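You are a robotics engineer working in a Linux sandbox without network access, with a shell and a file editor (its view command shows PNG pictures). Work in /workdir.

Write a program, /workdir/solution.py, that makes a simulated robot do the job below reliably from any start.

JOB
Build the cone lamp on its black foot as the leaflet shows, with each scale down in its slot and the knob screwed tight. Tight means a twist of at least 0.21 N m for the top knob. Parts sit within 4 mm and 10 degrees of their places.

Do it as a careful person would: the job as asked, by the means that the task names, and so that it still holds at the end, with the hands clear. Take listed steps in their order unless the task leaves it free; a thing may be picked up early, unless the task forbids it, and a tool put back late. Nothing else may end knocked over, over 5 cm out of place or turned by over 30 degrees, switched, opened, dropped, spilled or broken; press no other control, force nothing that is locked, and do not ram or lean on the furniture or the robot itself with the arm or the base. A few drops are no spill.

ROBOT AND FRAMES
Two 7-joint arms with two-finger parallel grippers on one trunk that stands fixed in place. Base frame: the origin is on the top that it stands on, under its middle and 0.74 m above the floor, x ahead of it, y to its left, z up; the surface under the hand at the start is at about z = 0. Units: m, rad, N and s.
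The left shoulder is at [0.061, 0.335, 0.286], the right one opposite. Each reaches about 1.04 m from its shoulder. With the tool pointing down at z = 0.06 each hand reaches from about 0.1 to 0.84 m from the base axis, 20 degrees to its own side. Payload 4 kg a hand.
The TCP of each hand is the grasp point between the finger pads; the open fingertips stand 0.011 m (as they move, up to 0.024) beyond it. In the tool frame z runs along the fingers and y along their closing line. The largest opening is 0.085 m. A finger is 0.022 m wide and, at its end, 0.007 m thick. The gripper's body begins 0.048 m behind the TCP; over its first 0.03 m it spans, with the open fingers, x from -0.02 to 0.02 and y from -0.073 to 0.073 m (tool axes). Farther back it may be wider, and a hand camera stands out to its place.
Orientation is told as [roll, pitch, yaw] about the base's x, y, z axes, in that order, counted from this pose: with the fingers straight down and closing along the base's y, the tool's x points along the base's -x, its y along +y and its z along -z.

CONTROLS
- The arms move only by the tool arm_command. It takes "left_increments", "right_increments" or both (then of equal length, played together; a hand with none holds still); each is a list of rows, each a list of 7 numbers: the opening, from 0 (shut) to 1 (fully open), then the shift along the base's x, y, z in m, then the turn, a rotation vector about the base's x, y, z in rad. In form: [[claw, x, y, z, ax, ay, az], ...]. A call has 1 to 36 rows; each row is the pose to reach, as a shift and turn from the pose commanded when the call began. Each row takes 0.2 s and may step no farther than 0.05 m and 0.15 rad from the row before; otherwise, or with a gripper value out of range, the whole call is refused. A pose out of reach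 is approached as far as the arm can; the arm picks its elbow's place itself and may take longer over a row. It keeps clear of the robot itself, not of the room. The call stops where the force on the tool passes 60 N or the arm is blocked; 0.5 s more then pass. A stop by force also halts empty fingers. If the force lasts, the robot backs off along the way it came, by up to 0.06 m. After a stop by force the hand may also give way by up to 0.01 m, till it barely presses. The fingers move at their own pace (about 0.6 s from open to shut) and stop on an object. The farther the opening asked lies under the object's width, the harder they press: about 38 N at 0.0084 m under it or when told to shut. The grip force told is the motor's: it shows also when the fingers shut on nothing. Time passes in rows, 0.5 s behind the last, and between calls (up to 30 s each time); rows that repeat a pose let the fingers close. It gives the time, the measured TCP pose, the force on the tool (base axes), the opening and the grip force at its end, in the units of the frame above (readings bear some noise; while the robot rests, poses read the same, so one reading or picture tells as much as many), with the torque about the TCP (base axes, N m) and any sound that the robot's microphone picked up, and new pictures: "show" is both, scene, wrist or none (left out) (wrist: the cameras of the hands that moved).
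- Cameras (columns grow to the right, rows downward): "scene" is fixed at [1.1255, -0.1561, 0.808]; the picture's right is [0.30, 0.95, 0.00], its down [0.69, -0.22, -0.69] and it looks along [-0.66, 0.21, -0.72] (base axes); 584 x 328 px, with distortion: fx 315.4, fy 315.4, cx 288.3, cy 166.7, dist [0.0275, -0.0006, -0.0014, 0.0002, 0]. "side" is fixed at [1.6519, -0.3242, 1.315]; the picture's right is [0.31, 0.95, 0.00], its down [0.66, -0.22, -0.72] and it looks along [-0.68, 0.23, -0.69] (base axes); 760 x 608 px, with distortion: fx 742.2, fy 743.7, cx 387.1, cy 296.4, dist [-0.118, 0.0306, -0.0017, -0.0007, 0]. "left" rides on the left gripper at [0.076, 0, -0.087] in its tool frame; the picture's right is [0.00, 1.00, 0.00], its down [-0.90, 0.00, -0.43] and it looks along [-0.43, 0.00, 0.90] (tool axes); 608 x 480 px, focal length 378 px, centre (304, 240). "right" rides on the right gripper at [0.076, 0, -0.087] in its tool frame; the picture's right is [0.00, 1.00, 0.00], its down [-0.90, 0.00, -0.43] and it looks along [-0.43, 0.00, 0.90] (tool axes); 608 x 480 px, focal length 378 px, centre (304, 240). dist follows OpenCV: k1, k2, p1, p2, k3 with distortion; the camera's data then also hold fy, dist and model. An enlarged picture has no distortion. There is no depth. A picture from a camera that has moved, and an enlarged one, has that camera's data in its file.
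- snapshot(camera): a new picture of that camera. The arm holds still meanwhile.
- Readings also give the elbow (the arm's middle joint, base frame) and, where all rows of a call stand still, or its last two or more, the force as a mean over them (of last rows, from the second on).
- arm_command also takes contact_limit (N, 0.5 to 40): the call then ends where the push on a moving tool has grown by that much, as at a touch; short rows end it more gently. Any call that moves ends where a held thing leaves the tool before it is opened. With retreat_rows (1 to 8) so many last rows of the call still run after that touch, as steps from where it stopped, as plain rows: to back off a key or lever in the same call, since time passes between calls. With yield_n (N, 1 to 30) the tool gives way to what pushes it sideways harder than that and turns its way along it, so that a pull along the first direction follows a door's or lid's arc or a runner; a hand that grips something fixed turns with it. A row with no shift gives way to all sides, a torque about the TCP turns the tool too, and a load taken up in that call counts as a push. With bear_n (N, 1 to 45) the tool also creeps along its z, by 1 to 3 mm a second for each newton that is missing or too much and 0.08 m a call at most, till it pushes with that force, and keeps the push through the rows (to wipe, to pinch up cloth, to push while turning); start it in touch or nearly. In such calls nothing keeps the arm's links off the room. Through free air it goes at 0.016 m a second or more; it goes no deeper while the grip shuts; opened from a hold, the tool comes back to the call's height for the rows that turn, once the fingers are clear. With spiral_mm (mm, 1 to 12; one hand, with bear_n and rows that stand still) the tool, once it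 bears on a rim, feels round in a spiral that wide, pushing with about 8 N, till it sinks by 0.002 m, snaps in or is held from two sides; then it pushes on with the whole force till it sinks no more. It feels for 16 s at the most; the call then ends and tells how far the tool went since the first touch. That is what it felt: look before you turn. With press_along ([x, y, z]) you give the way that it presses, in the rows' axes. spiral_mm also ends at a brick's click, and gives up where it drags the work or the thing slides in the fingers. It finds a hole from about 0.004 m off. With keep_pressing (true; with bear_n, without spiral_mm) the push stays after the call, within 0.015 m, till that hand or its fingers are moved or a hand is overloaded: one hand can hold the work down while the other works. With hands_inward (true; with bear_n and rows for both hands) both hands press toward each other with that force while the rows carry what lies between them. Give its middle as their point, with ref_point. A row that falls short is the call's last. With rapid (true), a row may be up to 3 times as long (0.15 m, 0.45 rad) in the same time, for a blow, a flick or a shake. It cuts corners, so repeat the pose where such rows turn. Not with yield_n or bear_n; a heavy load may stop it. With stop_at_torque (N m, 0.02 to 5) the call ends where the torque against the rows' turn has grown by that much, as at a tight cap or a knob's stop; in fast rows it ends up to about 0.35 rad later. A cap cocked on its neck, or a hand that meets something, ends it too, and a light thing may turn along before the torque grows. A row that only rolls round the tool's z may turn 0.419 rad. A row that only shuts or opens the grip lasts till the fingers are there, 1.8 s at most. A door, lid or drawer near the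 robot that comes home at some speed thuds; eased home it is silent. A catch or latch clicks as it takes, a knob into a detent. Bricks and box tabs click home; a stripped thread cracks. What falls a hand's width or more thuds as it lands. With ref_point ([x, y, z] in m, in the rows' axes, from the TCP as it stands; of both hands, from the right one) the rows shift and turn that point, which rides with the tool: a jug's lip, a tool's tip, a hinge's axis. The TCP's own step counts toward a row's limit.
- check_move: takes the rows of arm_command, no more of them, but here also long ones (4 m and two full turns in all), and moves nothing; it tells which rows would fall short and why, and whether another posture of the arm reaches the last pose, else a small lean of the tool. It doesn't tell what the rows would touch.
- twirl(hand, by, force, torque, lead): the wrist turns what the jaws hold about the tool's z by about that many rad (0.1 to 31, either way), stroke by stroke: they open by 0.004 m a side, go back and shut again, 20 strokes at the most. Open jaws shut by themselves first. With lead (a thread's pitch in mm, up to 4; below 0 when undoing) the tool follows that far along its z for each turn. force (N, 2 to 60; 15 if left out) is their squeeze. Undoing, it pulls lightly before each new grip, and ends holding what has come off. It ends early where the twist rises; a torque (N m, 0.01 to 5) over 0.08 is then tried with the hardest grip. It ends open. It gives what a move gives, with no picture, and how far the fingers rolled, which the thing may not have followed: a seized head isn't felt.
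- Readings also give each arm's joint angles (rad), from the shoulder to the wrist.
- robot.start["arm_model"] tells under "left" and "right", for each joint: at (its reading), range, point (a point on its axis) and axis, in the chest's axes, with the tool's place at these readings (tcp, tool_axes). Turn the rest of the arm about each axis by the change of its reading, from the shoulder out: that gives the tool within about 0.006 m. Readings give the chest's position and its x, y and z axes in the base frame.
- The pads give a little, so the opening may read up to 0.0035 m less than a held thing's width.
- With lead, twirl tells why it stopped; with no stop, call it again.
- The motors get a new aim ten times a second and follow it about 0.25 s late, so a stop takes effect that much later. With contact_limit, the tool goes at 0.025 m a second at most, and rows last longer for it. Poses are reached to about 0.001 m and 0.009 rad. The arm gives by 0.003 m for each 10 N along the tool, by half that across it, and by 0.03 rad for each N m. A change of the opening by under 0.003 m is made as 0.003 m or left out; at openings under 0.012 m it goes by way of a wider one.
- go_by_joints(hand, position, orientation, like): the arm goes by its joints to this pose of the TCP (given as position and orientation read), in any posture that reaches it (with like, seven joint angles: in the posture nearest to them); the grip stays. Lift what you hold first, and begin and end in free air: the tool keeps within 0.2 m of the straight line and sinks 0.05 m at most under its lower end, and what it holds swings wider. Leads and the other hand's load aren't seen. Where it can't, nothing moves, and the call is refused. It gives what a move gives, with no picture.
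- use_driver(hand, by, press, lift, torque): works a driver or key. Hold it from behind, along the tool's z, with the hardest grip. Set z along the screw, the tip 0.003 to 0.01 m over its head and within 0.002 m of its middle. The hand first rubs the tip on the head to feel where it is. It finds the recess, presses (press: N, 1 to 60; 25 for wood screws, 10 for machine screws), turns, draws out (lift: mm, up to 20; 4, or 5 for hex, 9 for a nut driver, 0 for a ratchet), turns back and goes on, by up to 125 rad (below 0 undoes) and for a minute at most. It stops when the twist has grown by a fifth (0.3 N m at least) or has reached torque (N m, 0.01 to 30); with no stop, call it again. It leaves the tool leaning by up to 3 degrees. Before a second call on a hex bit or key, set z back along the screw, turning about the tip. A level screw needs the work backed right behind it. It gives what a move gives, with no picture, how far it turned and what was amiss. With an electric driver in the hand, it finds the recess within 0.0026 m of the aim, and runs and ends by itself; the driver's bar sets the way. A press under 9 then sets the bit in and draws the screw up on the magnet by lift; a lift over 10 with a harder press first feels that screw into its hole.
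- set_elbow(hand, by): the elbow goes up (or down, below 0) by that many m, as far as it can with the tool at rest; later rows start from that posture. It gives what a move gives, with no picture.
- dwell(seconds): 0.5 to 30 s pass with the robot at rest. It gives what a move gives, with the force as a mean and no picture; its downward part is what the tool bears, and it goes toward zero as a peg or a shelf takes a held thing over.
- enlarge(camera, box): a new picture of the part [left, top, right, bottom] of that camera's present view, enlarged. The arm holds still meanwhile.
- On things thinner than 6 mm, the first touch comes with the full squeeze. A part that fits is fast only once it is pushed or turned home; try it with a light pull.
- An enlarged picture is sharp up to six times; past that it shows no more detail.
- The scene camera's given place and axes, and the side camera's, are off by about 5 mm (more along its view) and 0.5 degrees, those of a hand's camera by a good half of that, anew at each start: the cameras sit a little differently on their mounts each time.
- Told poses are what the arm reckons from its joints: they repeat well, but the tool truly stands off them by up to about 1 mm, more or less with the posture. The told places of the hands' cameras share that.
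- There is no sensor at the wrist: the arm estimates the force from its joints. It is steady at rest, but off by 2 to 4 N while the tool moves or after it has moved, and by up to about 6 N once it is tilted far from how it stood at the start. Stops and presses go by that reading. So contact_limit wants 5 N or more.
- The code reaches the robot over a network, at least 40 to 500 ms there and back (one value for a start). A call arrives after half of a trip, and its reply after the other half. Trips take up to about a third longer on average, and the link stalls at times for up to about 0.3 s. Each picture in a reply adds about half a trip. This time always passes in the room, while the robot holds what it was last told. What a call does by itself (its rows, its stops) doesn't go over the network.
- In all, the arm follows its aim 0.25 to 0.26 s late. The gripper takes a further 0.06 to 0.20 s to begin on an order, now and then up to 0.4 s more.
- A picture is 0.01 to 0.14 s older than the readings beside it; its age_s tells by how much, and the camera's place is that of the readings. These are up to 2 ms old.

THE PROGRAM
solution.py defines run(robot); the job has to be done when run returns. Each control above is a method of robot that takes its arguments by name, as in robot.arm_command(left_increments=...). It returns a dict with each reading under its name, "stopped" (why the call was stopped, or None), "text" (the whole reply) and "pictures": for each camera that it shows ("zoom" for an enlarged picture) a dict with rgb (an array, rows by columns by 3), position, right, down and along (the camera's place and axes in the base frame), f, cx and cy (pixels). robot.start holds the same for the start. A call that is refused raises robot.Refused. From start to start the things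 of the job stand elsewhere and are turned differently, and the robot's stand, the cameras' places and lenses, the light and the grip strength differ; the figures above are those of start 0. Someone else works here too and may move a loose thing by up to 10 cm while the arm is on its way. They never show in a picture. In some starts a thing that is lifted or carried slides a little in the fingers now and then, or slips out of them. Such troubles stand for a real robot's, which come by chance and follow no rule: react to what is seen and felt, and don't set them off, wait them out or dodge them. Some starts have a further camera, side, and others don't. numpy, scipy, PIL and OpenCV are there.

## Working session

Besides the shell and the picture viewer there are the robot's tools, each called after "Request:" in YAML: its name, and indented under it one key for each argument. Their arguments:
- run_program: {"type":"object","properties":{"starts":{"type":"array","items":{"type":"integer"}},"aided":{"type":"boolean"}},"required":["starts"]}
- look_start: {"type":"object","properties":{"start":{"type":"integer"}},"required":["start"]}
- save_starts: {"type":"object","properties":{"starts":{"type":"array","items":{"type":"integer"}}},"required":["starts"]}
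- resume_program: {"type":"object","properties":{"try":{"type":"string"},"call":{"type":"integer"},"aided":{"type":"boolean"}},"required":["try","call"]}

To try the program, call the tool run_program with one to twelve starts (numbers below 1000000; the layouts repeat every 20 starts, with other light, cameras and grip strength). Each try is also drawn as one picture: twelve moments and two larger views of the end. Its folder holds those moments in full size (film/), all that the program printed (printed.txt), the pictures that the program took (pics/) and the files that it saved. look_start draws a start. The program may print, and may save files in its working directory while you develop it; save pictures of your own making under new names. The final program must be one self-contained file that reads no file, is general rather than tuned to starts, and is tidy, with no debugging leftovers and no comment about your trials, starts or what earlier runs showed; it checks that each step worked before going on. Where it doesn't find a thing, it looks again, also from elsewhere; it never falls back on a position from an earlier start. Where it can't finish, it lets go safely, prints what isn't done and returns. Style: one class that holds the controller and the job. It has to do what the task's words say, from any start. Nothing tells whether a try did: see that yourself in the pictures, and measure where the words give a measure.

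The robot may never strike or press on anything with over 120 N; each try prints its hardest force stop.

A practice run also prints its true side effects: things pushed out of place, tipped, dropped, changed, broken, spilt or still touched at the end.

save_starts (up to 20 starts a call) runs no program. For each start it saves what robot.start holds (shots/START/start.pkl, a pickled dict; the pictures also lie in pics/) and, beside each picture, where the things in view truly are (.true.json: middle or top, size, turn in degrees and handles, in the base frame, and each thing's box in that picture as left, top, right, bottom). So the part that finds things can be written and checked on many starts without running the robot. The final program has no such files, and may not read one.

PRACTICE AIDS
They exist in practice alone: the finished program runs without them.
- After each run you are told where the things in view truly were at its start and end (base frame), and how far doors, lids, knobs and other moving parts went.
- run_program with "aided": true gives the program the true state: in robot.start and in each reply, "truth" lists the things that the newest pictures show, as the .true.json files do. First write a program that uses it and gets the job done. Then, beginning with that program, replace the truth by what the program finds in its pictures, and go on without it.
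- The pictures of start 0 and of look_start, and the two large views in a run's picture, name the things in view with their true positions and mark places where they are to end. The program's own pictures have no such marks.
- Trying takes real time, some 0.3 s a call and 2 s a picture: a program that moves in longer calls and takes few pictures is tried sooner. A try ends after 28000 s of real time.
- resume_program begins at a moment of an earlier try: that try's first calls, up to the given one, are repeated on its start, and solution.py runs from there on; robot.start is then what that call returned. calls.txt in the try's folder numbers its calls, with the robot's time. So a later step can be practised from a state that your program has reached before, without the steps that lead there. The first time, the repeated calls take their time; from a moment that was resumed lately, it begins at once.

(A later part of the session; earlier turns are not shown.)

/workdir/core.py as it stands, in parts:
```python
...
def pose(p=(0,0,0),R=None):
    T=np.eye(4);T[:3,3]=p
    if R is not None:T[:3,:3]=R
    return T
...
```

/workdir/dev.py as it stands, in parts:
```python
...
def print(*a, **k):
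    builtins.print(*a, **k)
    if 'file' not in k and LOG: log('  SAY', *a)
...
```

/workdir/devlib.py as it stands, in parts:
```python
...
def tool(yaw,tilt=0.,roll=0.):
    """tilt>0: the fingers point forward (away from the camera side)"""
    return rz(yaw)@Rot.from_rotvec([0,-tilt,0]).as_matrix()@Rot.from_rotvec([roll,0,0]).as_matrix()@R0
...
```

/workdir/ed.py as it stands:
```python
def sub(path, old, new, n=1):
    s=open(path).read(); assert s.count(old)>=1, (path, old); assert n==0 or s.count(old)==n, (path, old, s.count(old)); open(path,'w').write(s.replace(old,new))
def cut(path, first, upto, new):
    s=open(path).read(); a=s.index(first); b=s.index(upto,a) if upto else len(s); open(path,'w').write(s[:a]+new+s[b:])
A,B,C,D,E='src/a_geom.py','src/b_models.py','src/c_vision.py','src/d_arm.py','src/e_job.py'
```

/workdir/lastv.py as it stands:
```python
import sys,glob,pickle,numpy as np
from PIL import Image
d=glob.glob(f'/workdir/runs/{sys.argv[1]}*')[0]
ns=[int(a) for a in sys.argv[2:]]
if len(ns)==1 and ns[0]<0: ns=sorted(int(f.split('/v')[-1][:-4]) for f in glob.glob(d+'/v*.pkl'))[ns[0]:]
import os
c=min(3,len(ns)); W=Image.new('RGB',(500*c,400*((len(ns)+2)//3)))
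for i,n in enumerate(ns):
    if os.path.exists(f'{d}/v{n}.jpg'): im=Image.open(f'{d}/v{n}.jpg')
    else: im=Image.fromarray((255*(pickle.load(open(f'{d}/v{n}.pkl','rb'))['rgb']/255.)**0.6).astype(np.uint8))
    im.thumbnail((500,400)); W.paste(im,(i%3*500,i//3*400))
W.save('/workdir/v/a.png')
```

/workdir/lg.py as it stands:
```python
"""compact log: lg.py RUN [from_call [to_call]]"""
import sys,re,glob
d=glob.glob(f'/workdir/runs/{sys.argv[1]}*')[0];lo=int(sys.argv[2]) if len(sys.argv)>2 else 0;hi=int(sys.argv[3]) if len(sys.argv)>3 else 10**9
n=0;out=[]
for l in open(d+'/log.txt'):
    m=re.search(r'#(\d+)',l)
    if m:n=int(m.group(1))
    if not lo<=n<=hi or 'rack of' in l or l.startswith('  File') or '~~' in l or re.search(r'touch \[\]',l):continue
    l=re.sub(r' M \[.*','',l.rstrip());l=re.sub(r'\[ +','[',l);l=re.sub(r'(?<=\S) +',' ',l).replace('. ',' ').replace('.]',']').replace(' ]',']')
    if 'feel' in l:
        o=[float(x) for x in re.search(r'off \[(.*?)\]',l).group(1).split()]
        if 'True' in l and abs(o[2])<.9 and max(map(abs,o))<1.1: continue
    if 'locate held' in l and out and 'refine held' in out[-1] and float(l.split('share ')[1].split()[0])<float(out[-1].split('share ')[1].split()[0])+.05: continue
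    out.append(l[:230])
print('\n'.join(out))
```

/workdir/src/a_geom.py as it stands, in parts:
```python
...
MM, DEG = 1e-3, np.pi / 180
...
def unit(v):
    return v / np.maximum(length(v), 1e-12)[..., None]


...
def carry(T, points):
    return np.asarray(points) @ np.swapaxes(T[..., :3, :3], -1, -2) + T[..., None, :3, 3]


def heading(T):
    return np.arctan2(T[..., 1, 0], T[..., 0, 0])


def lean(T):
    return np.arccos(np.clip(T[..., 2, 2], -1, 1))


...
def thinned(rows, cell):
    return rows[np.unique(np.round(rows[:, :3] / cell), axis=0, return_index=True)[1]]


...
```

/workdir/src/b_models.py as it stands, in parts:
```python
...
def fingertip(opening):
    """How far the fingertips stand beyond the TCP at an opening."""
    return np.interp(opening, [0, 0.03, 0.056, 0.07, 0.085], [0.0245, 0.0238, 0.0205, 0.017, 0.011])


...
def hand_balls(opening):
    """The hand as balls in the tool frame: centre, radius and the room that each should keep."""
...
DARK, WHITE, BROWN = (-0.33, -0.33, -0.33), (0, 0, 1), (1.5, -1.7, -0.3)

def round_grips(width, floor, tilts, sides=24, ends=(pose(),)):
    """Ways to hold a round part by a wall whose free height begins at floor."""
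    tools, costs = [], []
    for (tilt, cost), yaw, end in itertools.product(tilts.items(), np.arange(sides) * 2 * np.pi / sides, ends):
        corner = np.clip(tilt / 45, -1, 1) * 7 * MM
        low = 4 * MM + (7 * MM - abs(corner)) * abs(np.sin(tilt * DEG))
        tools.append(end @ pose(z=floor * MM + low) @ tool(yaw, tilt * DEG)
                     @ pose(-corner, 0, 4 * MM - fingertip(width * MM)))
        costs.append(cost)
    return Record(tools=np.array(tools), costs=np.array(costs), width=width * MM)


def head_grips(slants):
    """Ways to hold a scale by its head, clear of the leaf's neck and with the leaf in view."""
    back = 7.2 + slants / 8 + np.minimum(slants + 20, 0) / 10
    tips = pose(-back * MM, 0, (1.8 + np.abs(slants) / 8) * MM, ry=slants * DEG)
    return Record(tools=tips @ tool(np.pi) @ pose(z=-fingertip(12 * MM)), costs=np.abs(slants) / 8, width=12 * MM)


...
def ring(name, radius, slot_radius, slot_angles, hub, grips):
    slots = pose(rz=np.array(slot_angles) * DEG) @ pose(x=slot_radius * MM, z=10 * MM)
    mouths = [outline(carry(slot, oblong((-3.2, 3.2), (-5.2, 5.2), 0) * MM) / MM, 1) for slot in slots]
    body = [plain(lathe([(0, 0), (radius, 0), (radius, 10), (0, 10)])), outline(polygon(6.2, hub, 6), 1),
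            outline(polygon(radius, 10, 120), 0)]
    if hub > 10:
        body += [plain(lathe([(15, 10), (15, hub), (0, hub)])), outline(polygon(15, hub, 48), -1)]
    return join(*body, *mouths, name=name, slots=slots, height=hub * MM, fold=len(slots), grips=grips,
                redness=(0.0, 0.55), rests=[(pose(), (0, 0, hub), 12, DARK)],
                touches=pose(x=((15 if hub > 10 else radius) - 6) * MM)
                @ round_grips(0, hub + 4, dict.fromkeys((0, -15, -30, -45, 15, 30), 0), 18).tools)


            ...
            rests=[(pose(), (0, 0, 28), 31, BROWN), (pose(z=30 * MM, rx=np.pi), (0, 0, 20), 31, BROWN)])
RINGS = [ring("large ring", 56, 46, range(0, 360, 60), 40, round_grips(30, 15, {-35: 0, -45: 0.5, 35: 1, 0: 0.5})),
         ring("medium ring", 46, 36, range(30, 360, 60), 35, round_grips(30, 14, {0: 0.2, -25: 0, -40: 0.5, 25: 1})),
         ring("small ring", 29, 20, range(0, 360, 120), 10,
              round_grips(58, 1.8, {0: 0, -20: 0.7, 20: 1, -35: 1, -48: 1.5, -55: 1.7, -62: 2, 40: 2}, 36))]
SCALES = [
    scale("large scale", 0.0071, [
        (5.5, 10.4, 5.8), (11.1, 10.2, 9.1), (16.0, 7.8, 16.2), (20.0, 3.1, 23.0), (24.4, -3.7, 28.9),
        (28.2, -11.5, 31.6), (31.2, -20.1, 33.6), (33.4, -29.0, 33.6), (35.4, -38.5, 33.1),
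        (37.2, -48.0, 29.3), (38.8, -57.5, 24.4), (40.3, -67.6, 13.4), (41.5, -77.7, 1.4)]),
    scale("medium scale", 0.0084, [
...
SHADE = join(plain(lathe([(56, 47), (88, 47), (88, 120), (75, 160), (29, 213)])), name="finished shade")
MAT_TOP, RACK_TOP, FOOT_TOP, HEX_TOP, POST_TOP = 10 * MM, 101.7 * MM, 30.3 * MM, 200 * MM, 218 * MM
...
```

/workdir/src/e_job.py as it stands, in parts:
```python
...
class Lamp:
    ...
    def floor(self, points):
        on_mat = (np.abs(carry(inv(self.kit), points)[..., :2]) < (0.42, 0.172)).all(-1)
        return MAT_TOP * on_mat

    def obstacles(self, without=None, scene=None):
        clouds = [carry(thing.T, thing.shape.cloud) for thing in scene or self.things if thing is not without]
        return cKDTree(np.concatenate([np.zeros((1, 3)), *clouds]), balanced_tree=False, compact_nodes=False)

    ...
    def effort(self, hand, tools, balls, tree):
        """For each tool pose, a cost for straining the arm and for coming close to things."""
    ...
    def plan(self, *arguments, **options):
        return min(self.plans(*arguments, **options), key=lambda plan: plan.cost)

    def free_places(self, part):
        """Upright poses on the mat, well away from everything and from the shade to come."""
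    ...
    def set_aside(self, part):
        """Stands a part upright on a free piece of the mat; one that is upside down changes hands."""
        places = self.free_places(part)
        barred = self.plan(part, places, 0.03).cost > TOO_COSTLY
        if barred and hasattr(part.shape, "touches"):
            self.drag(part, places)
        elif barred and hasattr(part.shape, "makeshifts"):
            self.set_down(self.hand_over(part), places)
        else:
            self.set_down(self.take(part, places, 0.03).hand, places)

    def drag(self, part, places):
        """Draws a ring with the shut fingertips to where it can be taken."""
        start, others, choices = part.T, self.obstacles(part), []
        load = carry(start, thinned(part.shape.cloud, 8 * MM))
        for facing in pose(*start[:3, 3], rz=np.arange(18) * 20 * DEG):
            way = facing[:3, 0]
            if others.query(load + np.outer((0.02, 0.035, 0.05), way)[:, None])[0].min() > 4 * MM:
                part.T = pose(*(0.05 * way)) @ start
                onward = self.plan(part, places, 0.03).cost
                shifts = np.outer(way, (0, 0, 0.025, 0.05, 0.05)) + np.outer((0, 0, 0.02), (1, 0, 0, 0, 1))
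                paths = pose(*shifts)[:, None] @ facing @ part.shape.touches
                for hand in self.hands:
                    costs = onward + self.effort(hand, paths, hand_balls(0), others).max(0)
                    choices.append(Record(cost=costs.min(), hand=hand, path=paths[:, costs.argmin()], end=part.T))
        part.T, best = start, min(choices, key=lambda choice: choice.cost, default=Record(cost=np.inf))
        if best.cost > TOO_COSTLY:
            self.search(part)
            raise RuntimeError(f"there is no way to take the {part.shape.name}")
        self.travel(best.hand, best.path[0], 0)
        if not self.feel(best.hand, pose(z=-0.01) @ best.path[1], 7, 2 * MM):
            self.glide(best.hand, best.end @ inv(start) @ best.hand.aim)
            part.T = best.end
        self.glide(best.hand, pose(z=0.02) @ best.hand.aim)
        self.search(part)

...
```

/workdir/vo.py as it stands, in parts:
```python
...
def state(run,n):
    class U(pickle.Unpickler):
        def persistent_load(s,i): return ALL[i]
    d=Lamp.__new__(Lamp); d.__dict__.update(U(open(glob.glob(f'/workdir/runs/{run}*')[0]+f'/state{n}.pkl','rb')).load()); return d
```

```bash
cd /workdir && ls runs | tr '\n' ' '; echo; python lg.py 032_start37 55 135 | head -80; cat vo.py; cat t8.py
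```

```text
002_start1 003_start0 004_start0 005_start0 006_start0 007_start0 008_start0 009_start0 010_start1 010_start10 010_start12 010_start13 010_start16 010_start17 010_start3 010_start6 011_start0 012_start0 013_start0 014_start0 015_start0 016_start0 017_start0 018_start0 019_start0 020_start0 021_start0 022_start0 023_start0 024_start1 024_start11 024_start12 024_start13 024_start16 024_start2 024_start3 024_start4 024_start5 024_start7 024_start8 024_start9 025_start13 026_start7 027_start7 028_start7 029_start10 029_start14 029_start15 029_start17 029_start18 029_start19 029_start24 029_start25 029_start27 029_start32 029_start33 029_start6 030_start0 030_start1 030_start2 030_start4 030_start7 030_start9 031_start20 031_start21 031_start22 031_start29 032_start37 032_start40 032_start42 032_start44 
clear_round_foot #62 t=104 cpu=11
   plan medium ring at [571.6 -165.8 9.7] yaw 4.6 lean 0.6: right cost 0.1 tool lean 24 lift [0 0 45] posture [0.6 0.8 -2]
   plan small ring at [327.7 52.1 12.2] yaw 64.2 lean 1.1: left cost 95.8 tool lean 20 lift [-29.4 -69 12] posture [0.4 0.8 -2.5]
set_aside small ring #62 t=104 cpu=12
   plan small ring at [327.7 52.1 12.2] yaw 64.2 lean 1.1: left cost 72.6 tool lean 49 lift [22.4 -32.8 45] posture [0.1 1.7 -3.1]
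drag small ring #62 t=104 cpu=13
    feel #66 False off [0.2 -0 4] F [0.1 -1.9 3.9]
search small ring #68 t=134 cpu=19
    detect small ring v16 [327.2 52.5 12] yaw 64.6 lean 2.1 share 0.95 n 154
   plan small ring at [327.2 52.5 12] yaw 64.6 lean 2.1: left cost 93.9 tool lean 22 lift [-29.2 -69.1 12] posture [0.4 0.8 -2.5]
set_aside small ring #71 t=138 cpu=20
   plan small ring at [327.2 52.5 12] yaw 64.6 lean 2.1: left cost 67.1 tool lean 50 lift [22.3 -33.4 44.5] posture [0.1 1.7 -3.1]
drag small ring #71 t=138 cpu=21
    feel #75 False off [0.4 -0.2 4.2] F [0.6 -2.6 4.2]
search small ring #77 t=159 cpu=27
    detect small ring v17 [327.2 52.6 11.9] yaw 64.4 lean 2.2 share 0.97 n 154
   plan small ring at [327.2 52.6 11.9] yaw 64.4 lean 2.2: left cost 96.2 tool lean 22 lift [-30 -68.8 12] posture [0.4 0.8 -2.5]
set_aside small ring #80 t=164 cpu=28
   plan small ring at [327.2 52.6 11.9] yaw 64.4 lean 2.2: left cost 66.2 tool lean 50 lift [22 -33.6 44.6] posture [0.1 1.7 -3.1]
drag small ring #80 t=164 cpu=29
    feel #84 False off [-0.3 0.4 4.3] F [0.7 -3.5 2.4]
search small ring #86 t=186 cpu=35
    detect small ring v18 [327.2 52.5 11.2] yaw 64.4 lean 2.3 share 0.96 n 154
   plan knob at [608.8 81.5 9] yaw 7.9 lean 3.6: left cost 0.1 tool lean 4 lift [0 0 45] posture [-0.1 1.1 1.1]
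thread sleeve #89 t=190 cpu=36
   plan sleeve at [539.2 11.9 10.5] yaw 4.0 lean 0.2: left cost 0.4 tool lean 60 lift [0 0 45] posture [-1 1.4 2.4]
   plan sleeve at [539.2 11.9 10.5] yaw 4.0 lean 0.2: left cost 0.4 tool lean 60 lift [0 0 45] posture [-1 1.4 2.4]
    locate sleeve v19 [0.6 1.1 0.4 -0 0.3 -1.5] share 0.76 n 157
    grip True w 33.5 f 26.0 F [-1.8 1.1 1.7]
    locate foot v20 [0.6 0 -0.3 -0.2 -0 -0] share 0.52 n 77
    refine held v21 [0 0 0.5 0 0.1 -0] share 0.83 n 157
    feel #108 True off [0.5 0.4 3.2] F [-2.6 3.3 6.9]
    locate sleeve v22 [0.2 0.9 1 -0.2 0.2 0] share 0.86 n 137
thread large ring #114 t=234 cpu=37
   plan large ring at [650.1 -64 9.8] yaw 15.1 lean 0.3: right cost 0.3 tool lean 35 lift [0 0 45] posture [1 0.7 -1.9]
   plan large ring at [650.1 -64 9.8] yaw 15.1 lean 0.3: right cost 0.3 tool lean 35 lift [0 0 45] posture [1 0.7 -1.9]
    locate large ring v23 [1.1 0.1 1.1 0.1 0.2 0.2] share 0.93 n 290
    grip True w 29.9 f 28.8 F [1.7 -1.6 0.3]
    locate sleeve v24 [0.5 -1.6 0.2 -0 0 0] share 0.80 n 77
    refine held v25 [0.1 0.2 -0 0 0.1 0] share 0.72 n 269
    feel #134 True off [0.9 0.8 1.1] F [4.5 0.9 0.1]
    feel #135 True off [0.7 0.9 3.1] F [4.3 0 3.9]
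"""offline access to the views that dev.py saved"""
import os
os.environ["OPENBLAS_NUM_THREADS"]="1"
import pickle,glob,sys
from PIL import Image
exec(compile(''.join(open(f).read() for f in sorted(glob.glob('/workdir/src/[a-e]_*.py'))),'src','exec'))
np.set_printoptions(precision=2,suppress=True,linewidth=200);cv2.setNumThreads(1)
SHAPES={s.name:s for s in(FOOT,SLEEVE,KNOB,*RINGS,*SCALES,LEAFLET,RACKS[0].board)}
def V(run,n):
    d=pickle.load(open(glob.glob(f'/workdir/runs/{run}*')[0]+f'/v{n}.pkl','rb'));v=Record(**d);v.slopes={}
    v.root=cv2.GaussianBlur(np.sqrt(v.rgb.astype(np.float32)+8),(0,0),0.8);return v
def six(T): return np.r_[twist(T)[:3]*1000,twist(T)[3:]/DEG]
def where(T): return f"{(T[:3,3]*1000).round(1)} yaw {heading(T)/DEG:.1f} lean {lean(T)/DEG:.1f}"
def draw(v,shape,T,im=None,gain=1.4,others=(),r=14):
    if im is None: im=(255*(v.rgb/255.)**(1/gain)).astype(np.uint8)
    E=visible(v,shape,T,others)
    if len(E)<1: return im
    f=probe(v,E,T,2);e=misfit(v,E,T,f);ok=(np.abs(e)<1.2)&(f[2]>.3)
    for u,o in zip(project(v,carry(T,E[:,:3])),ok): cv2.circle(im,(int(u[0]*16),int(u[1]*16)),r,(0,255,0) if o else (255,0,255),-1,cv2.LINE_AA,4)
    return im
def sheet(ims,cols=3,w=608,h=480,names=None):
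    out=np.zeros((h*((len(ims)+cols-1)//cols),w*cols,3),np.uint8)
    for i,im in enumerate(ims):
        k=min(w/im.shape[1],h/im.shape[0]);im=cv2.resize(im,None,fx=k,fy=k,interpolation=cv2.INTER_AREA)[:h,:w].copy()
        if names: cv2.putText(im,str(names[i]),(3,14),0,.45,(0,255,255),1,cv2.LINE_AA)
        out[h*(i//cols):h*(i//cols)+im.shape[0],w*(i%cols):w*(i%cols)+im.shape[1]]=im
    Image.fromarray(out).save('/workdir/v/a.png')
def fitparams(make,p0,views,Ts,free,reach=(2,1,.6,.4),others=()):
    """make(p)->shape with the same number of edges; Ts one per view or a single one; free: indices of pose coords"""
    p=np.array(p0,float);n=len(p);one=not isinstance(Ts,list);Ts=[Ts] if one else Ts
    for r in reach:
        S=make(p);dE=[]
        for i in range(n):
            q=p.copy();q[i]+=1e-4;dE.append((make(q).edges-S.edges)/1e-4)
        dE=np.array(dE);obs=[]
        S.edges=np.c_[S.edges,np.arange(len(S.edges))]
        for k,v in enumerate(views):
            T=Ts[0 if one else k];E=visible(v,S,T,others)
            if len(E)<8: continue
            idx=E[:,13].astype(int);E=E[:,:13];f=probe(v,E,T,max(2,r*MM*resolution(v,T)));obs.append((v,0 if one else k,idx,f))
        def P(x,k):
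            s=np.zeros(6);s[free]=x[n+k*len(free):n+(k+1)*len(free)]*1e-3;return Ts[k]@pose(*s)
        def res(x):
            E=S.edges[:,:13]+np.tensordot(x[:n],dE,1)
            return np.concatenate([misfit(v,E[idx],P(x,k),f)*f[2]/np.sqrt(f[2]**2+.5) for v,k,idx,f in obs]+[x[:n]*.05])
        x=least_squares(res,np.zeros(n+len(free)*len(Ts)),loss='cauchy',f_scale=.7).x;p+=x[:n];Ts=[P(x,k) for k in range(len(Ts))]
    return p,(Ts[0] if one else Ts)
ALL = [FOOT, SLEEVE, KNOB, LEAFLET, *RINGS, *SCALES, *(r.board for r in RACKS)]
def state(run,n):
    class U(pickle.Unpickler):
        def persistent_load(s,i): return ALL[i]
    d=Lamp.__new__(Lamp); d.__dict__.update(U(open(glob.glob(f'/workdir/runs/{run}*')[0]+f'/state{n}.pkl','rb')).load()); return d
from vo import *
d=state('029_start17',57)
for t in d.things:
    if t.seat is None or t.seat is d.foot: print(t.shape.name, (inv(d.kit)@t.T)[:3,3].round(3))
d.rings[2].T=pose(.329,.053,.01); part=d.rings[2]; places=d.free_places(part); print((inv(d.kit)@places[::12])[:,:3,3])
start, others = part.T, d.obstacles(part)
load = carry(start, thinned(part.shape.cloud, 8 * MM))
for a in np.arange(18)*20:
    way=pose(rz=a*DEG)[:3,0]
    gap=others.query(load + np.outer((0.02, 0.035, 0.05), way)[:, None])[0].min()
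    part.T = pose(*(0.05 * way)) @ start
    onward = d.plan(part, places, 0.03).cost
    shifts = np.outer(way, (0, 0, 0.025, 0.05, 0.05)) + np.outer((0, 0, 0.02), (1, 0, 0, 0, 1))
    paths = pose(*shifts)[:, None] @ pose(*start[:3,3],rz=a*DEG) @ part.shape.touches
    c=[d.effort(h, paths, hand_balls(0), others) for h in d.hands]
    print('kit az',(a+45+180)%360-180,'gap',round(gap*1000),'onward',round(onward,1),[x[:,x.max(0).argmin()].round() for x in c])
```

```bash
cd /workdir && python lg.py 032_start42 98 135 | head -50; grep -l "^drag" runs/*/log.txt
```

```text
thread large ring #100 t=183 cpu=14
   plan large ring at [650.6 -62.9 10] yaw 15.2 lean 0.1: right cost 0.3 tool lean 35 lift [0 0 45] posture [0.9 0.7 -1.9]
   plan large ring at [650.6 -62.9 10] yaw 15.2 lean 0.1: right cost 0.3 tool lean 35 lift [0 0 45] posture [0.9 0.7 -1.9]
    locate large ring v22 [0.3 -0.2 0.7 -0.1 -0.3 -0.1] share 0.91 n 279
    grip True w 30.1 f 35.0 F [0.2 -0.5 2.5]
    feel #111 True off [-0.2 0.5 1.1] F [-0.8 -1.4 -0.3]
    locate sleeve v23 [0.6 -0.9 0.2 -0 0 0] share 0.74 n 77
    refine held v24 [-1.8 -0.2 0.5 -0.4 -0.9 -0.3] share 0.38 n 279
    locate held v24 [-2.9 0.4 -0.5 -0.3 1.6 1] share 0.54 n 279
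    feel #119 False off [-0.4 0.2 4] F [0.5 -1.6 3]
    feel #120 True off [-0 -0.1 4] F [-0.2 -2.5 10.3]
    feel #121 True off [0 0 4] F [-0.5 -2.7 10.5]
    feel #122 True off [0 0 4] F [-0.3 -2.5 10.3]
    locate sleeve v25 [-0.2 -0.2 0.3 -0 0 0] share 0.77 n 94
    refine held v26 [0.1 -0.4 0 -0.2 -0 0.1] share 0.54 n 279
    feel #130 True off [-0.5 -0 4.1] F [-2.1 -1.5 9.8]
    feel #131 True off [0 0 4.1] F [-1.8 -1.5 10]
    feel #132 True off [0 0 4.1] F [-2 -1.4 9.9]
    feel #133 True off [0 0 4.1] F [-1.8 -1.4 9.9]
    locate sleeve v27 [0.1 -0 0.2 -0 0 0] share 0.79 n 97
    refine held v28 [-0.1 0.1 -0.1 -0.1 -0.1 -0] share 0.53 n 279
runs/029_start17/log.txt
runs/032_start37/log.txt
```

```bash
cd /workdir && cat > t18.py <<'E'
from vo import *
d=state('032_start37',62)
part=d.rings[2]; places=d.free_places(part)
print('ring kit', (inv(d.kit)@part.T)[:3,3].round(3), 'kit heading', heading(d.kit)/DEG)
for t in d.things:
    if t.seat is None: print(t.shape.name, (inv(d.kit)@t.T)[:3,3].round(3))
start, others, choices = part.T, d.obstacles(part), []
load = carry(start, thinned(part.shape.cloud, 8 * MM))
for facing in pose(*start[:3, 3], rz=np.arange(18) * 20 * DEG):
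    way = facing[:3, 0]
    g=others.query(load + np.outer((0.02, 0.035, 0.05), way)[:, None])[0].min()
    part.T = pose(*(0.05 * way)) @ start
    onward = d.plan(part, places, 0.03).cost
    shifts = np.outer(way, (0, 0, 0.025, 0.05, 0.05)) + np.outer((0, 0, 0.02), (1, 0, 0, 0, 1))
    paths = pose(*shifts)[:, None] @ facing @ part.shape.touches
    out=[]
    for hand in d.hands:
        costs = d.effort(hand, paths, hand_balls(0), others).max(0); k=costs.argmin()
        out.append((round(costs.min(),1),(0,-15,-30,-45,15,30)[k//18],k%18*20))
    print(round(heading(facing)/DEG),'gap',round(g*1000),'onward',round(onward,1),out)
E
python t18.py; python lastv.py 032_start37 16 17; grep -E "^(6[3-8]) " runs/032_start37/joints.txt
```

```text
ring kit [-0.14 -0.06  0.01] kit heading -44.90258336509271
foot [-0.   -0.04  0.  ]
rack [ 0.33 -0.    0.1 ]
rack [-0.33 -0.    0.1 ]
rack [-0.19 -0.    0.1 ]
leaflet [ 0. -0.  0.]
large ring [0.17 0.09 0.01]
medium ring [ 0.19 -0.04  0.01]
small ring [-0.14 -0.06  0.01]
sleeve [0.04 0.06 0.01]
knob [0.04 0.16 0.01]
0 gap 15 onward 56.3 [(np.float64(1.7), 0, np.int64(280)), (np.float64(1.7), 0, np.int64(280))]
20 gap 29 onward 3.4 [(np.float64(4.0), -15, np.int64(260)), (np.float64(3.8), -15, np.int64(260))]
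40 gap 22 onward 22.4 [(np.float64(79.6), 30, np.int64(100)), (np.float64(79.6), -30, np.int64(280))]
60 gap 8 onward 24.0 [(np.float64(87.6), -45, np.int64(320)), (np.float64(87.4), -45, np.int64(300))]
80 gap 1 onward 69.2 [(np.float64(89.0), -45, np.int64(200)), (np.float64(89.2), -45, np.int64(200))]
100 gap 0 onward 85.3 [(np.float64(89.8), 0, np.int64(120)), (np.float64(89.9), 0, np.int64(120))]
120 gap 1 onward 99.5 [(np.float64(87.7), -45, np.int64(240)), (np.float64(87.3), -45, np.int64(240))]
140 gap 1 onward 98.5 [(np.float64(86.5), -45, np.int64(160)), (np.float64(85.9), -45, np.int64(160))]
160 gap 1 onward 97.8 [(np.float64(89.8), 0, np.int64(300)), (np.float64(90.1), 0, np.int64(120))]
180 gap 1 onward 80.3 [(np.float64(90.9), 0, np.int64(60)), (np.float64(90.7), -45, np.int64(160))]
-160 gap 1 onward 4.9 [(np.float64(90.4), 0, np.int64(300)), (np.float64(90.5), 0, np.int64(120))]
-140 gap 16 onward 3.5 [(np.float64(84.3), -45, np.int64(100)), (np.float64(83.5), -45, np.int64(100))]
-120 gap 26 onward 2.0 [(np.float64(73.2), -30, np.int64(100)), (np.float64(72.9), -30, np.int64(100))]
-100 gap 32 onward 2.0 [(np.float64(67.0), -15, np.int64(100)), (np.float64(66.9), -15, np.int64(100))]
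-80 gap 21 onward 2.0 [(np.float64(4.4), -45, np.int64(20)), (np.float64(3.6), -45, np.int64(20))]
-60 gap 7 onward 0.2 [(np.float64(0.8), 30, np.int64(160)), (np.float64(0.9), 30, np.int64(160))]
-40 gap 1 onward 2.2 [(np.float64(4.0), 30, np.int64(140)), (np.float64(4.0), -30, np.int64(320))]
-20 gap 4 onward 1.7 [(np.float64(1.1), -30, np.int64(20)), (np.float64(1.0), -30, np.int64(20))]
63 left 0.316 0.131 -0.504 1.501 0.086 1.089 -0.04 | 0.4147 -0.0062 0.409 | -0.76 0.36 0.4 -0.01 1.09 0.02 | 0.1109 0.3201 0.7031
64 left 0.702 0.695 -0.545 1.19 0.438 1.866 0.18 | 0.3401 0.0258 0.2755 | -0.98 0.56 0.26 0.21 1.8 0.41 | 0.268 0.162 0.6112
65 left 0.71 0.944 -0.489 1.438 0.532 1.414 0.031 | 0.34 0.0255 0.0708 | -0.99 0.56 0.05 0.21 1.32 0.31 | 0.3209 0.113 0.5352
66 left 0.717 0.984 -0.473 1.449 0.546 1.365 0.019 | 0.3404 0.0261 0.0454 | -0.98 0.56 0.03 0.21 1.27 0.3 | 0.3269 0.1051 0.521
67 left 0.763 1.068 -0.459 1.229 0.541 1.48 0.079 | 0.3649 -0.0167 0.0447 | -0.99 0.6 0.03 0.2 1.4 0.32 | 0.3298 0.081 0.4908
68 left 0.761 1.035 -0.464 1.222 0.531 1.513 0.089 | 0.3654 -0.0174 0.0653 | -0.99 0.61 0.05 0.2 1.43 0.33 | 0.325 0.086 0.503
```

View /workdir/v/a.png

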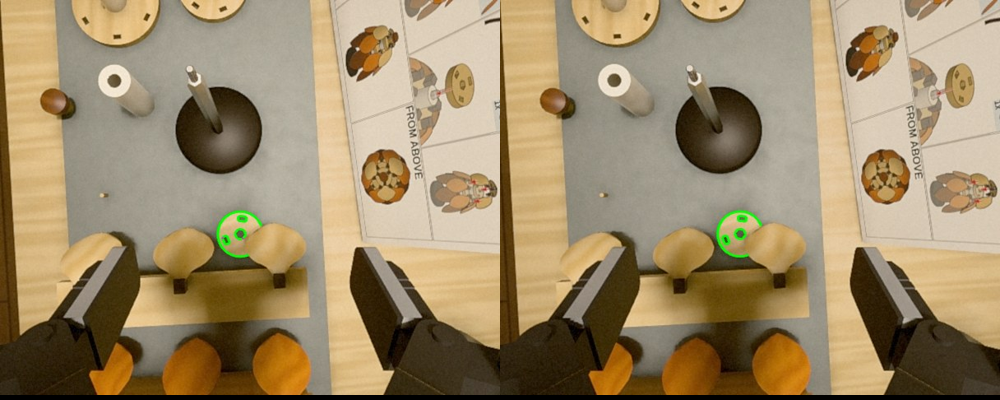

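```bash
cd /workdir && cp -r src src_032 && cat > e7.py <<'E'
from ed import *
cut(B,'def round_grips','def head_grips','''def round_grips(width, floor, tilts, sides=24, ends=(pose(),), flat=None):
    """Ways to hold a round part by a wall whose free height begins at floor.

    A twelve-sided wall is best held by its flats, one of which faces the yaw given as flat.
    """
    tools, costs = [], []
    for (tilt, cost), yaw, end in itertools.product(tilts.items(), np.arange(sides) * 2 * np.pi / sides, ends):
        corner = np.clip(tilt / 45, -1, 1) * 7 * MM
        low = 4 * MM + (7 * MM - abs(corner)) * abs(np.sin(tilt * DEG))
        tools.append(end @ pose(z=floor * MM + low) @ tool(yaw, tilt * DEG)
                     @ pose(-corner, 0, 4 * MM - fingertip(width * MM)))
        costs.append(cost + (flat is not None and 1.5 * abs(np.sin(6 * (yaw - flat * DEG)))))
    return Record(tools=np.array(tools), costs=np.array(costs), width=width * MM)


def hooks(height):
    """Ways to set a corner of the shut fingertips over a hole, with the hand leaning roughly along x."""
    corners = [pose(x * 11 * MM, y * 7 * MM, fingertip(0), rz=np.arctan2(-y, -x)) for x in (1, -1) for y in (1, -1)]
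    leans = tool(np.arange(-100, 101, 20)[:, None] * DEG, np.array([-30, -42]) * DEG).reshape(-1, 1, 4, 4)
    return (pose(z=height * MM) @ leans @ inv(corners)).reshape(-1, 4, 4)


''')
sub(B,'''                redness=(0.0, 0.55), rests=[(pose(), (0, 0, hub), 12, DARK)],
                touches=pose(x=((15 if hub > 10 else radius) - 6) * MM)
                @ round_grips(0, hub + 4, dict.fromkeys((0, -15, -30, -45, 15, 30), 0), 18).tools)
''','''                hooks=hooks(hub), redness=(0.0, 0.55), rests=[(pose(), (0, 0, hub), 12, DARK)])
''')
cut(B,'RINGS = [','SCALES = [','''RINGS = [
    ring("large ring", 56, 46, range(0, 360, 60), 40, round_grips(30, 15, {-35: 0, -45: 0.5, 35: 1, 0: 0.5}, flat=15)),
    ring("medium ring", 46, 36, range(30, 360, 60), 35, round_grips(30, 14, {0: 0.2, -25: 0, -40: 0.5, 25: 1}, flat=15)),
    ring("small ring", 29, 20, range(0, 360, 120), 10,
         round_grips(58, 1.8, {0: 0, -20: 0.7, 20: 1, -35: 1, -48: 1.5, -55: 1.7, -62: 2, 40: 2}, 36, flat=0))]
''')
sub(E,'hasattr(part.shape, "touches")','hasattr(part.shape, "hooks")')
sub(E,'part.shape.touches','part.shape.hooks')
sub(E,'"""Draws a ring with the shut fingertips to where it can be taken."""','"""Draws a ring by its hole, with the shut fingertips, to where it can be taken."""')
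E
python e7.py && sed -i 's/touches/hooks/; s/out.append((round(costs.min(),1),.*/out.append((float(round(costs.min(),1)),int(k\/\/8*20-100),int(k%8\/\/4),int(k%4)))/' t18.py && python t18.py | tail -18; grep -h "grip True" runs/029_start*/log.txt runs/032*/log.txt | awk '{print int($4+0.5)}' | sort -n | uniq -c
```

```text
0 gap 15 onward 57.6 [(59.7, -20, 0, 0), (59.7, -20, 0, 0)]
20 gap 29 onward 3.4 [(64.3, -40, 1, 2), (64.3, -40, 1, 2)]
40 gap 22 onward 23.1 [(81.2, -60, 1, 0), (81.2, -60, 1, 0)]
60 gap 8 onward 24.0 [(88.1, -100, 0, 1), (88.1, -100, 0, 1)]
80 gap 1 onward 70.5 [(90.2, -60, 0, 1), (90.2, -60, 0, 1)]
100 gap 0 onward 86.6 [(87.8, -100, 1, 1), (87.8, -100, 1, 1)]
120 gap 1 onward 99.5 [(92.0, -100, 0, 1), (92.1, -100, 0, 1)]
140 gap 1 onward 99.2 [(94.0, -100, 1, 1), (94.4, -40, 0, 3)]
160 gap 1 onward 97.8 [(93.3, -80, 0, 1), (93.5, -80, 0, 1)]
180 gap 1 onward 81.6 [(94.6, 100, 1, 0), (91.7, -80, 0, 1)]
-160 gap 1 onward 4.9 [(91.1, 80, 0, 1), (91.2, 80, 0, 1)]
-140 gap 16 onward 3.5 [(81.0, 80, 1, 0), (80.9, 80, 1, 0)]
-120 gap 26 onward 2.0 [(73.6, 60, 1, 2), (73.5, 60, 1, 2)]
-100 gap 32 onward 2.0 [(61.0, 40, 1, 2), (61.1, 40, 1, 2)]
-80 gap 21 onward 2.0 [(61.0, 20, 1, 1), (61.1, 20, 1, 1)]
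-60 gap 7 onward 0.2 [(61.0, 0, 1, 2), (61.1, 0, 1, 2)]
-40 gap 1 onward 2.4 [(64.2, 40, 0, 0), (64.2, 40, 0, 0)]
-20 gap 4 onward 3.0 [(64.2, 20, 0, 3), (64.2, 20, 0, 0)]
      1 3
    244 12
      1 18
     12 29
     22 30
     15 31
      4 33
     11 34
      8 56
      6 58
      3 66
```

```bash
cd /workdir && cat > t19.py <<'E'
from vo import *
d=state('032_start37',62)
part=d.rings[2]; places=d.free_places(part)
start, others = part.T, d.obstacles(part)
load = carry(start, thinned(part.shape.cloud, 8 * MM))
holes=np.r_[[start[:3,3]+(0,0,.01)],(start@part.shape.slots)[:,:3,3]]
for a in (20,-100,-80,-60,-20):
    way=pose(rz=a*DEG)[:3,0]
    shifts = np.outer(way, (0, 0, 0.025, 0.05, 0.05)) + np.outer((0, 0, 0.02), (1, 0, 0, 0, 1))
    out=[]
    for h in holes:
        paths = pose(*shifts)[:, None] @ pose(*h,rz=a*DEG) @ hooks(0)
        out.append(min(round(d.effort(hand, paths, hand_balls(0), others).max(0).min(),1) for hand in d.hands))
    print(a,np.array(out))
g=part.shape.grips
for off in (0,5,8,11,14):
    tools=np.array([pose(*(s*off*MM*unit(np.cross(T[:3,1],(0,0,1)))))@T for s in (1,-1) for T in g.tools])
    p=d.plan(part,places,0.03,Record(tools=tools,costs=np.tile(g.costs,2),width=g.width))
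    print('off',off,round(p.cost,1),p.hand.name,180-lean(part.T@p.grip)/DEG,p.lift, heading(p.grip)/DEG)
goals=d.foot.T @ pose(z=POST_TOP, rz=np.arange(12) * 30 * DEG)
for k in range(3):
  for sh in (0,1):
    sc=[t for t in d.things if t is not d.scales[2][k]]+[Record(shape=SHADE,T=d.foot.T)]*sh
    print('without',k,sh,d.plan(part,goals,.01,scene=sc).cost)
sc=[t for t in d.things if t.shape is not SCALES[2]]+[Record(shape=SHADE,T=d.foot.T)]
print(d.plan(part,goals,.01,scene=sc).cost)
E
python t19.py; python - <<'E'
import json,glob,numpy as np
for s in range(20):
    f=sorted(glob.glob(f'/workdir/shots/{s}/**/*scene*.true.json',recursive=True))
    if not f: continue
    t=json.load(open(f[0]))
    t=t if isinstance(t,list) else t.get('things',t)
    if s==0: print(t[0])
    P={}
    for x in t: P.setdefault(x['name'].rstrip(' 0123456789'),[]).append(x.get('middle') or x.get('top'))
    k=[n for n in P if 'scale' in n]
    c=np.mean([np.mean(P[n],0) for n in k],0)
    R=np.array([[1,-1],[1,1]])/2**.5
    print(s,{n[:12]:(R@(np.array(P[n][0])-c)[:2]*1000).round().tolist() for n in P if n not in k})
E
```

```text
20 [64.3 78.4 78.8  0.8]
-100 [61.  63.6 81.5  2. ]
-80 [61.  60.3 77.1  4. ]
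-60 [61.  60.3 77.1  4. ]
-20 [64.2 69.3 77.1 56.3]
off 0 72.6 left 49.08088387881503 [ 0.02 -0.03  0.04] 59.99999999999998
off 5 65.4 left 49.08088387881503 [ 0.02 -0.03  0.04] 59.99999999999998
off 8 65.6 left 49.08088387881503 [ 0.02 -0.03  0.04] 59.99999999999998
off 11 66.4 left 49.08088387881503 [ 0.02 -0.03  0.04] 59.99999999999998
off 14 68.9 left 36.08096433602478 [ 0.02 -0.02  0.05] 59.99999999999998
without 0 0 3.6094011973704587
without 0 1 84.3724045538164
without 1 0 3.117874093707864
without 1 1 85.75061671641923
without 2 0 64.70651620304315
without 2 1 95.77958454067506
72.05719774383567
{'name': 'light sleeve', 'centre': [0.453, 0.088, 0.052], 'size': [0.034, 0.034, 0.085], 'yaw': -139.0, 'tilt': 0, 'foot_top_z': [0.009, 0.094], 'box': [293, 156, 304, 181]}Traceback (most recent call last):
  File "<stdin>", line 11, in <module>
    return _methods._mean(a, axis=axis, dtype=dtype,
           ~~~~~~~~~~~~~~^^^^^^^^^^^^^^^^^^^^^^^^^^^
                          out=out, **kwargs)
                          ^^^^^^^^^^^^^^^^^^
    ret = umr_sum(arr, axis, dtype, out, keepdims, where=where)
TypeError: unsupported operand type(s) for +: 'NoneType' and 'NoneType'
```

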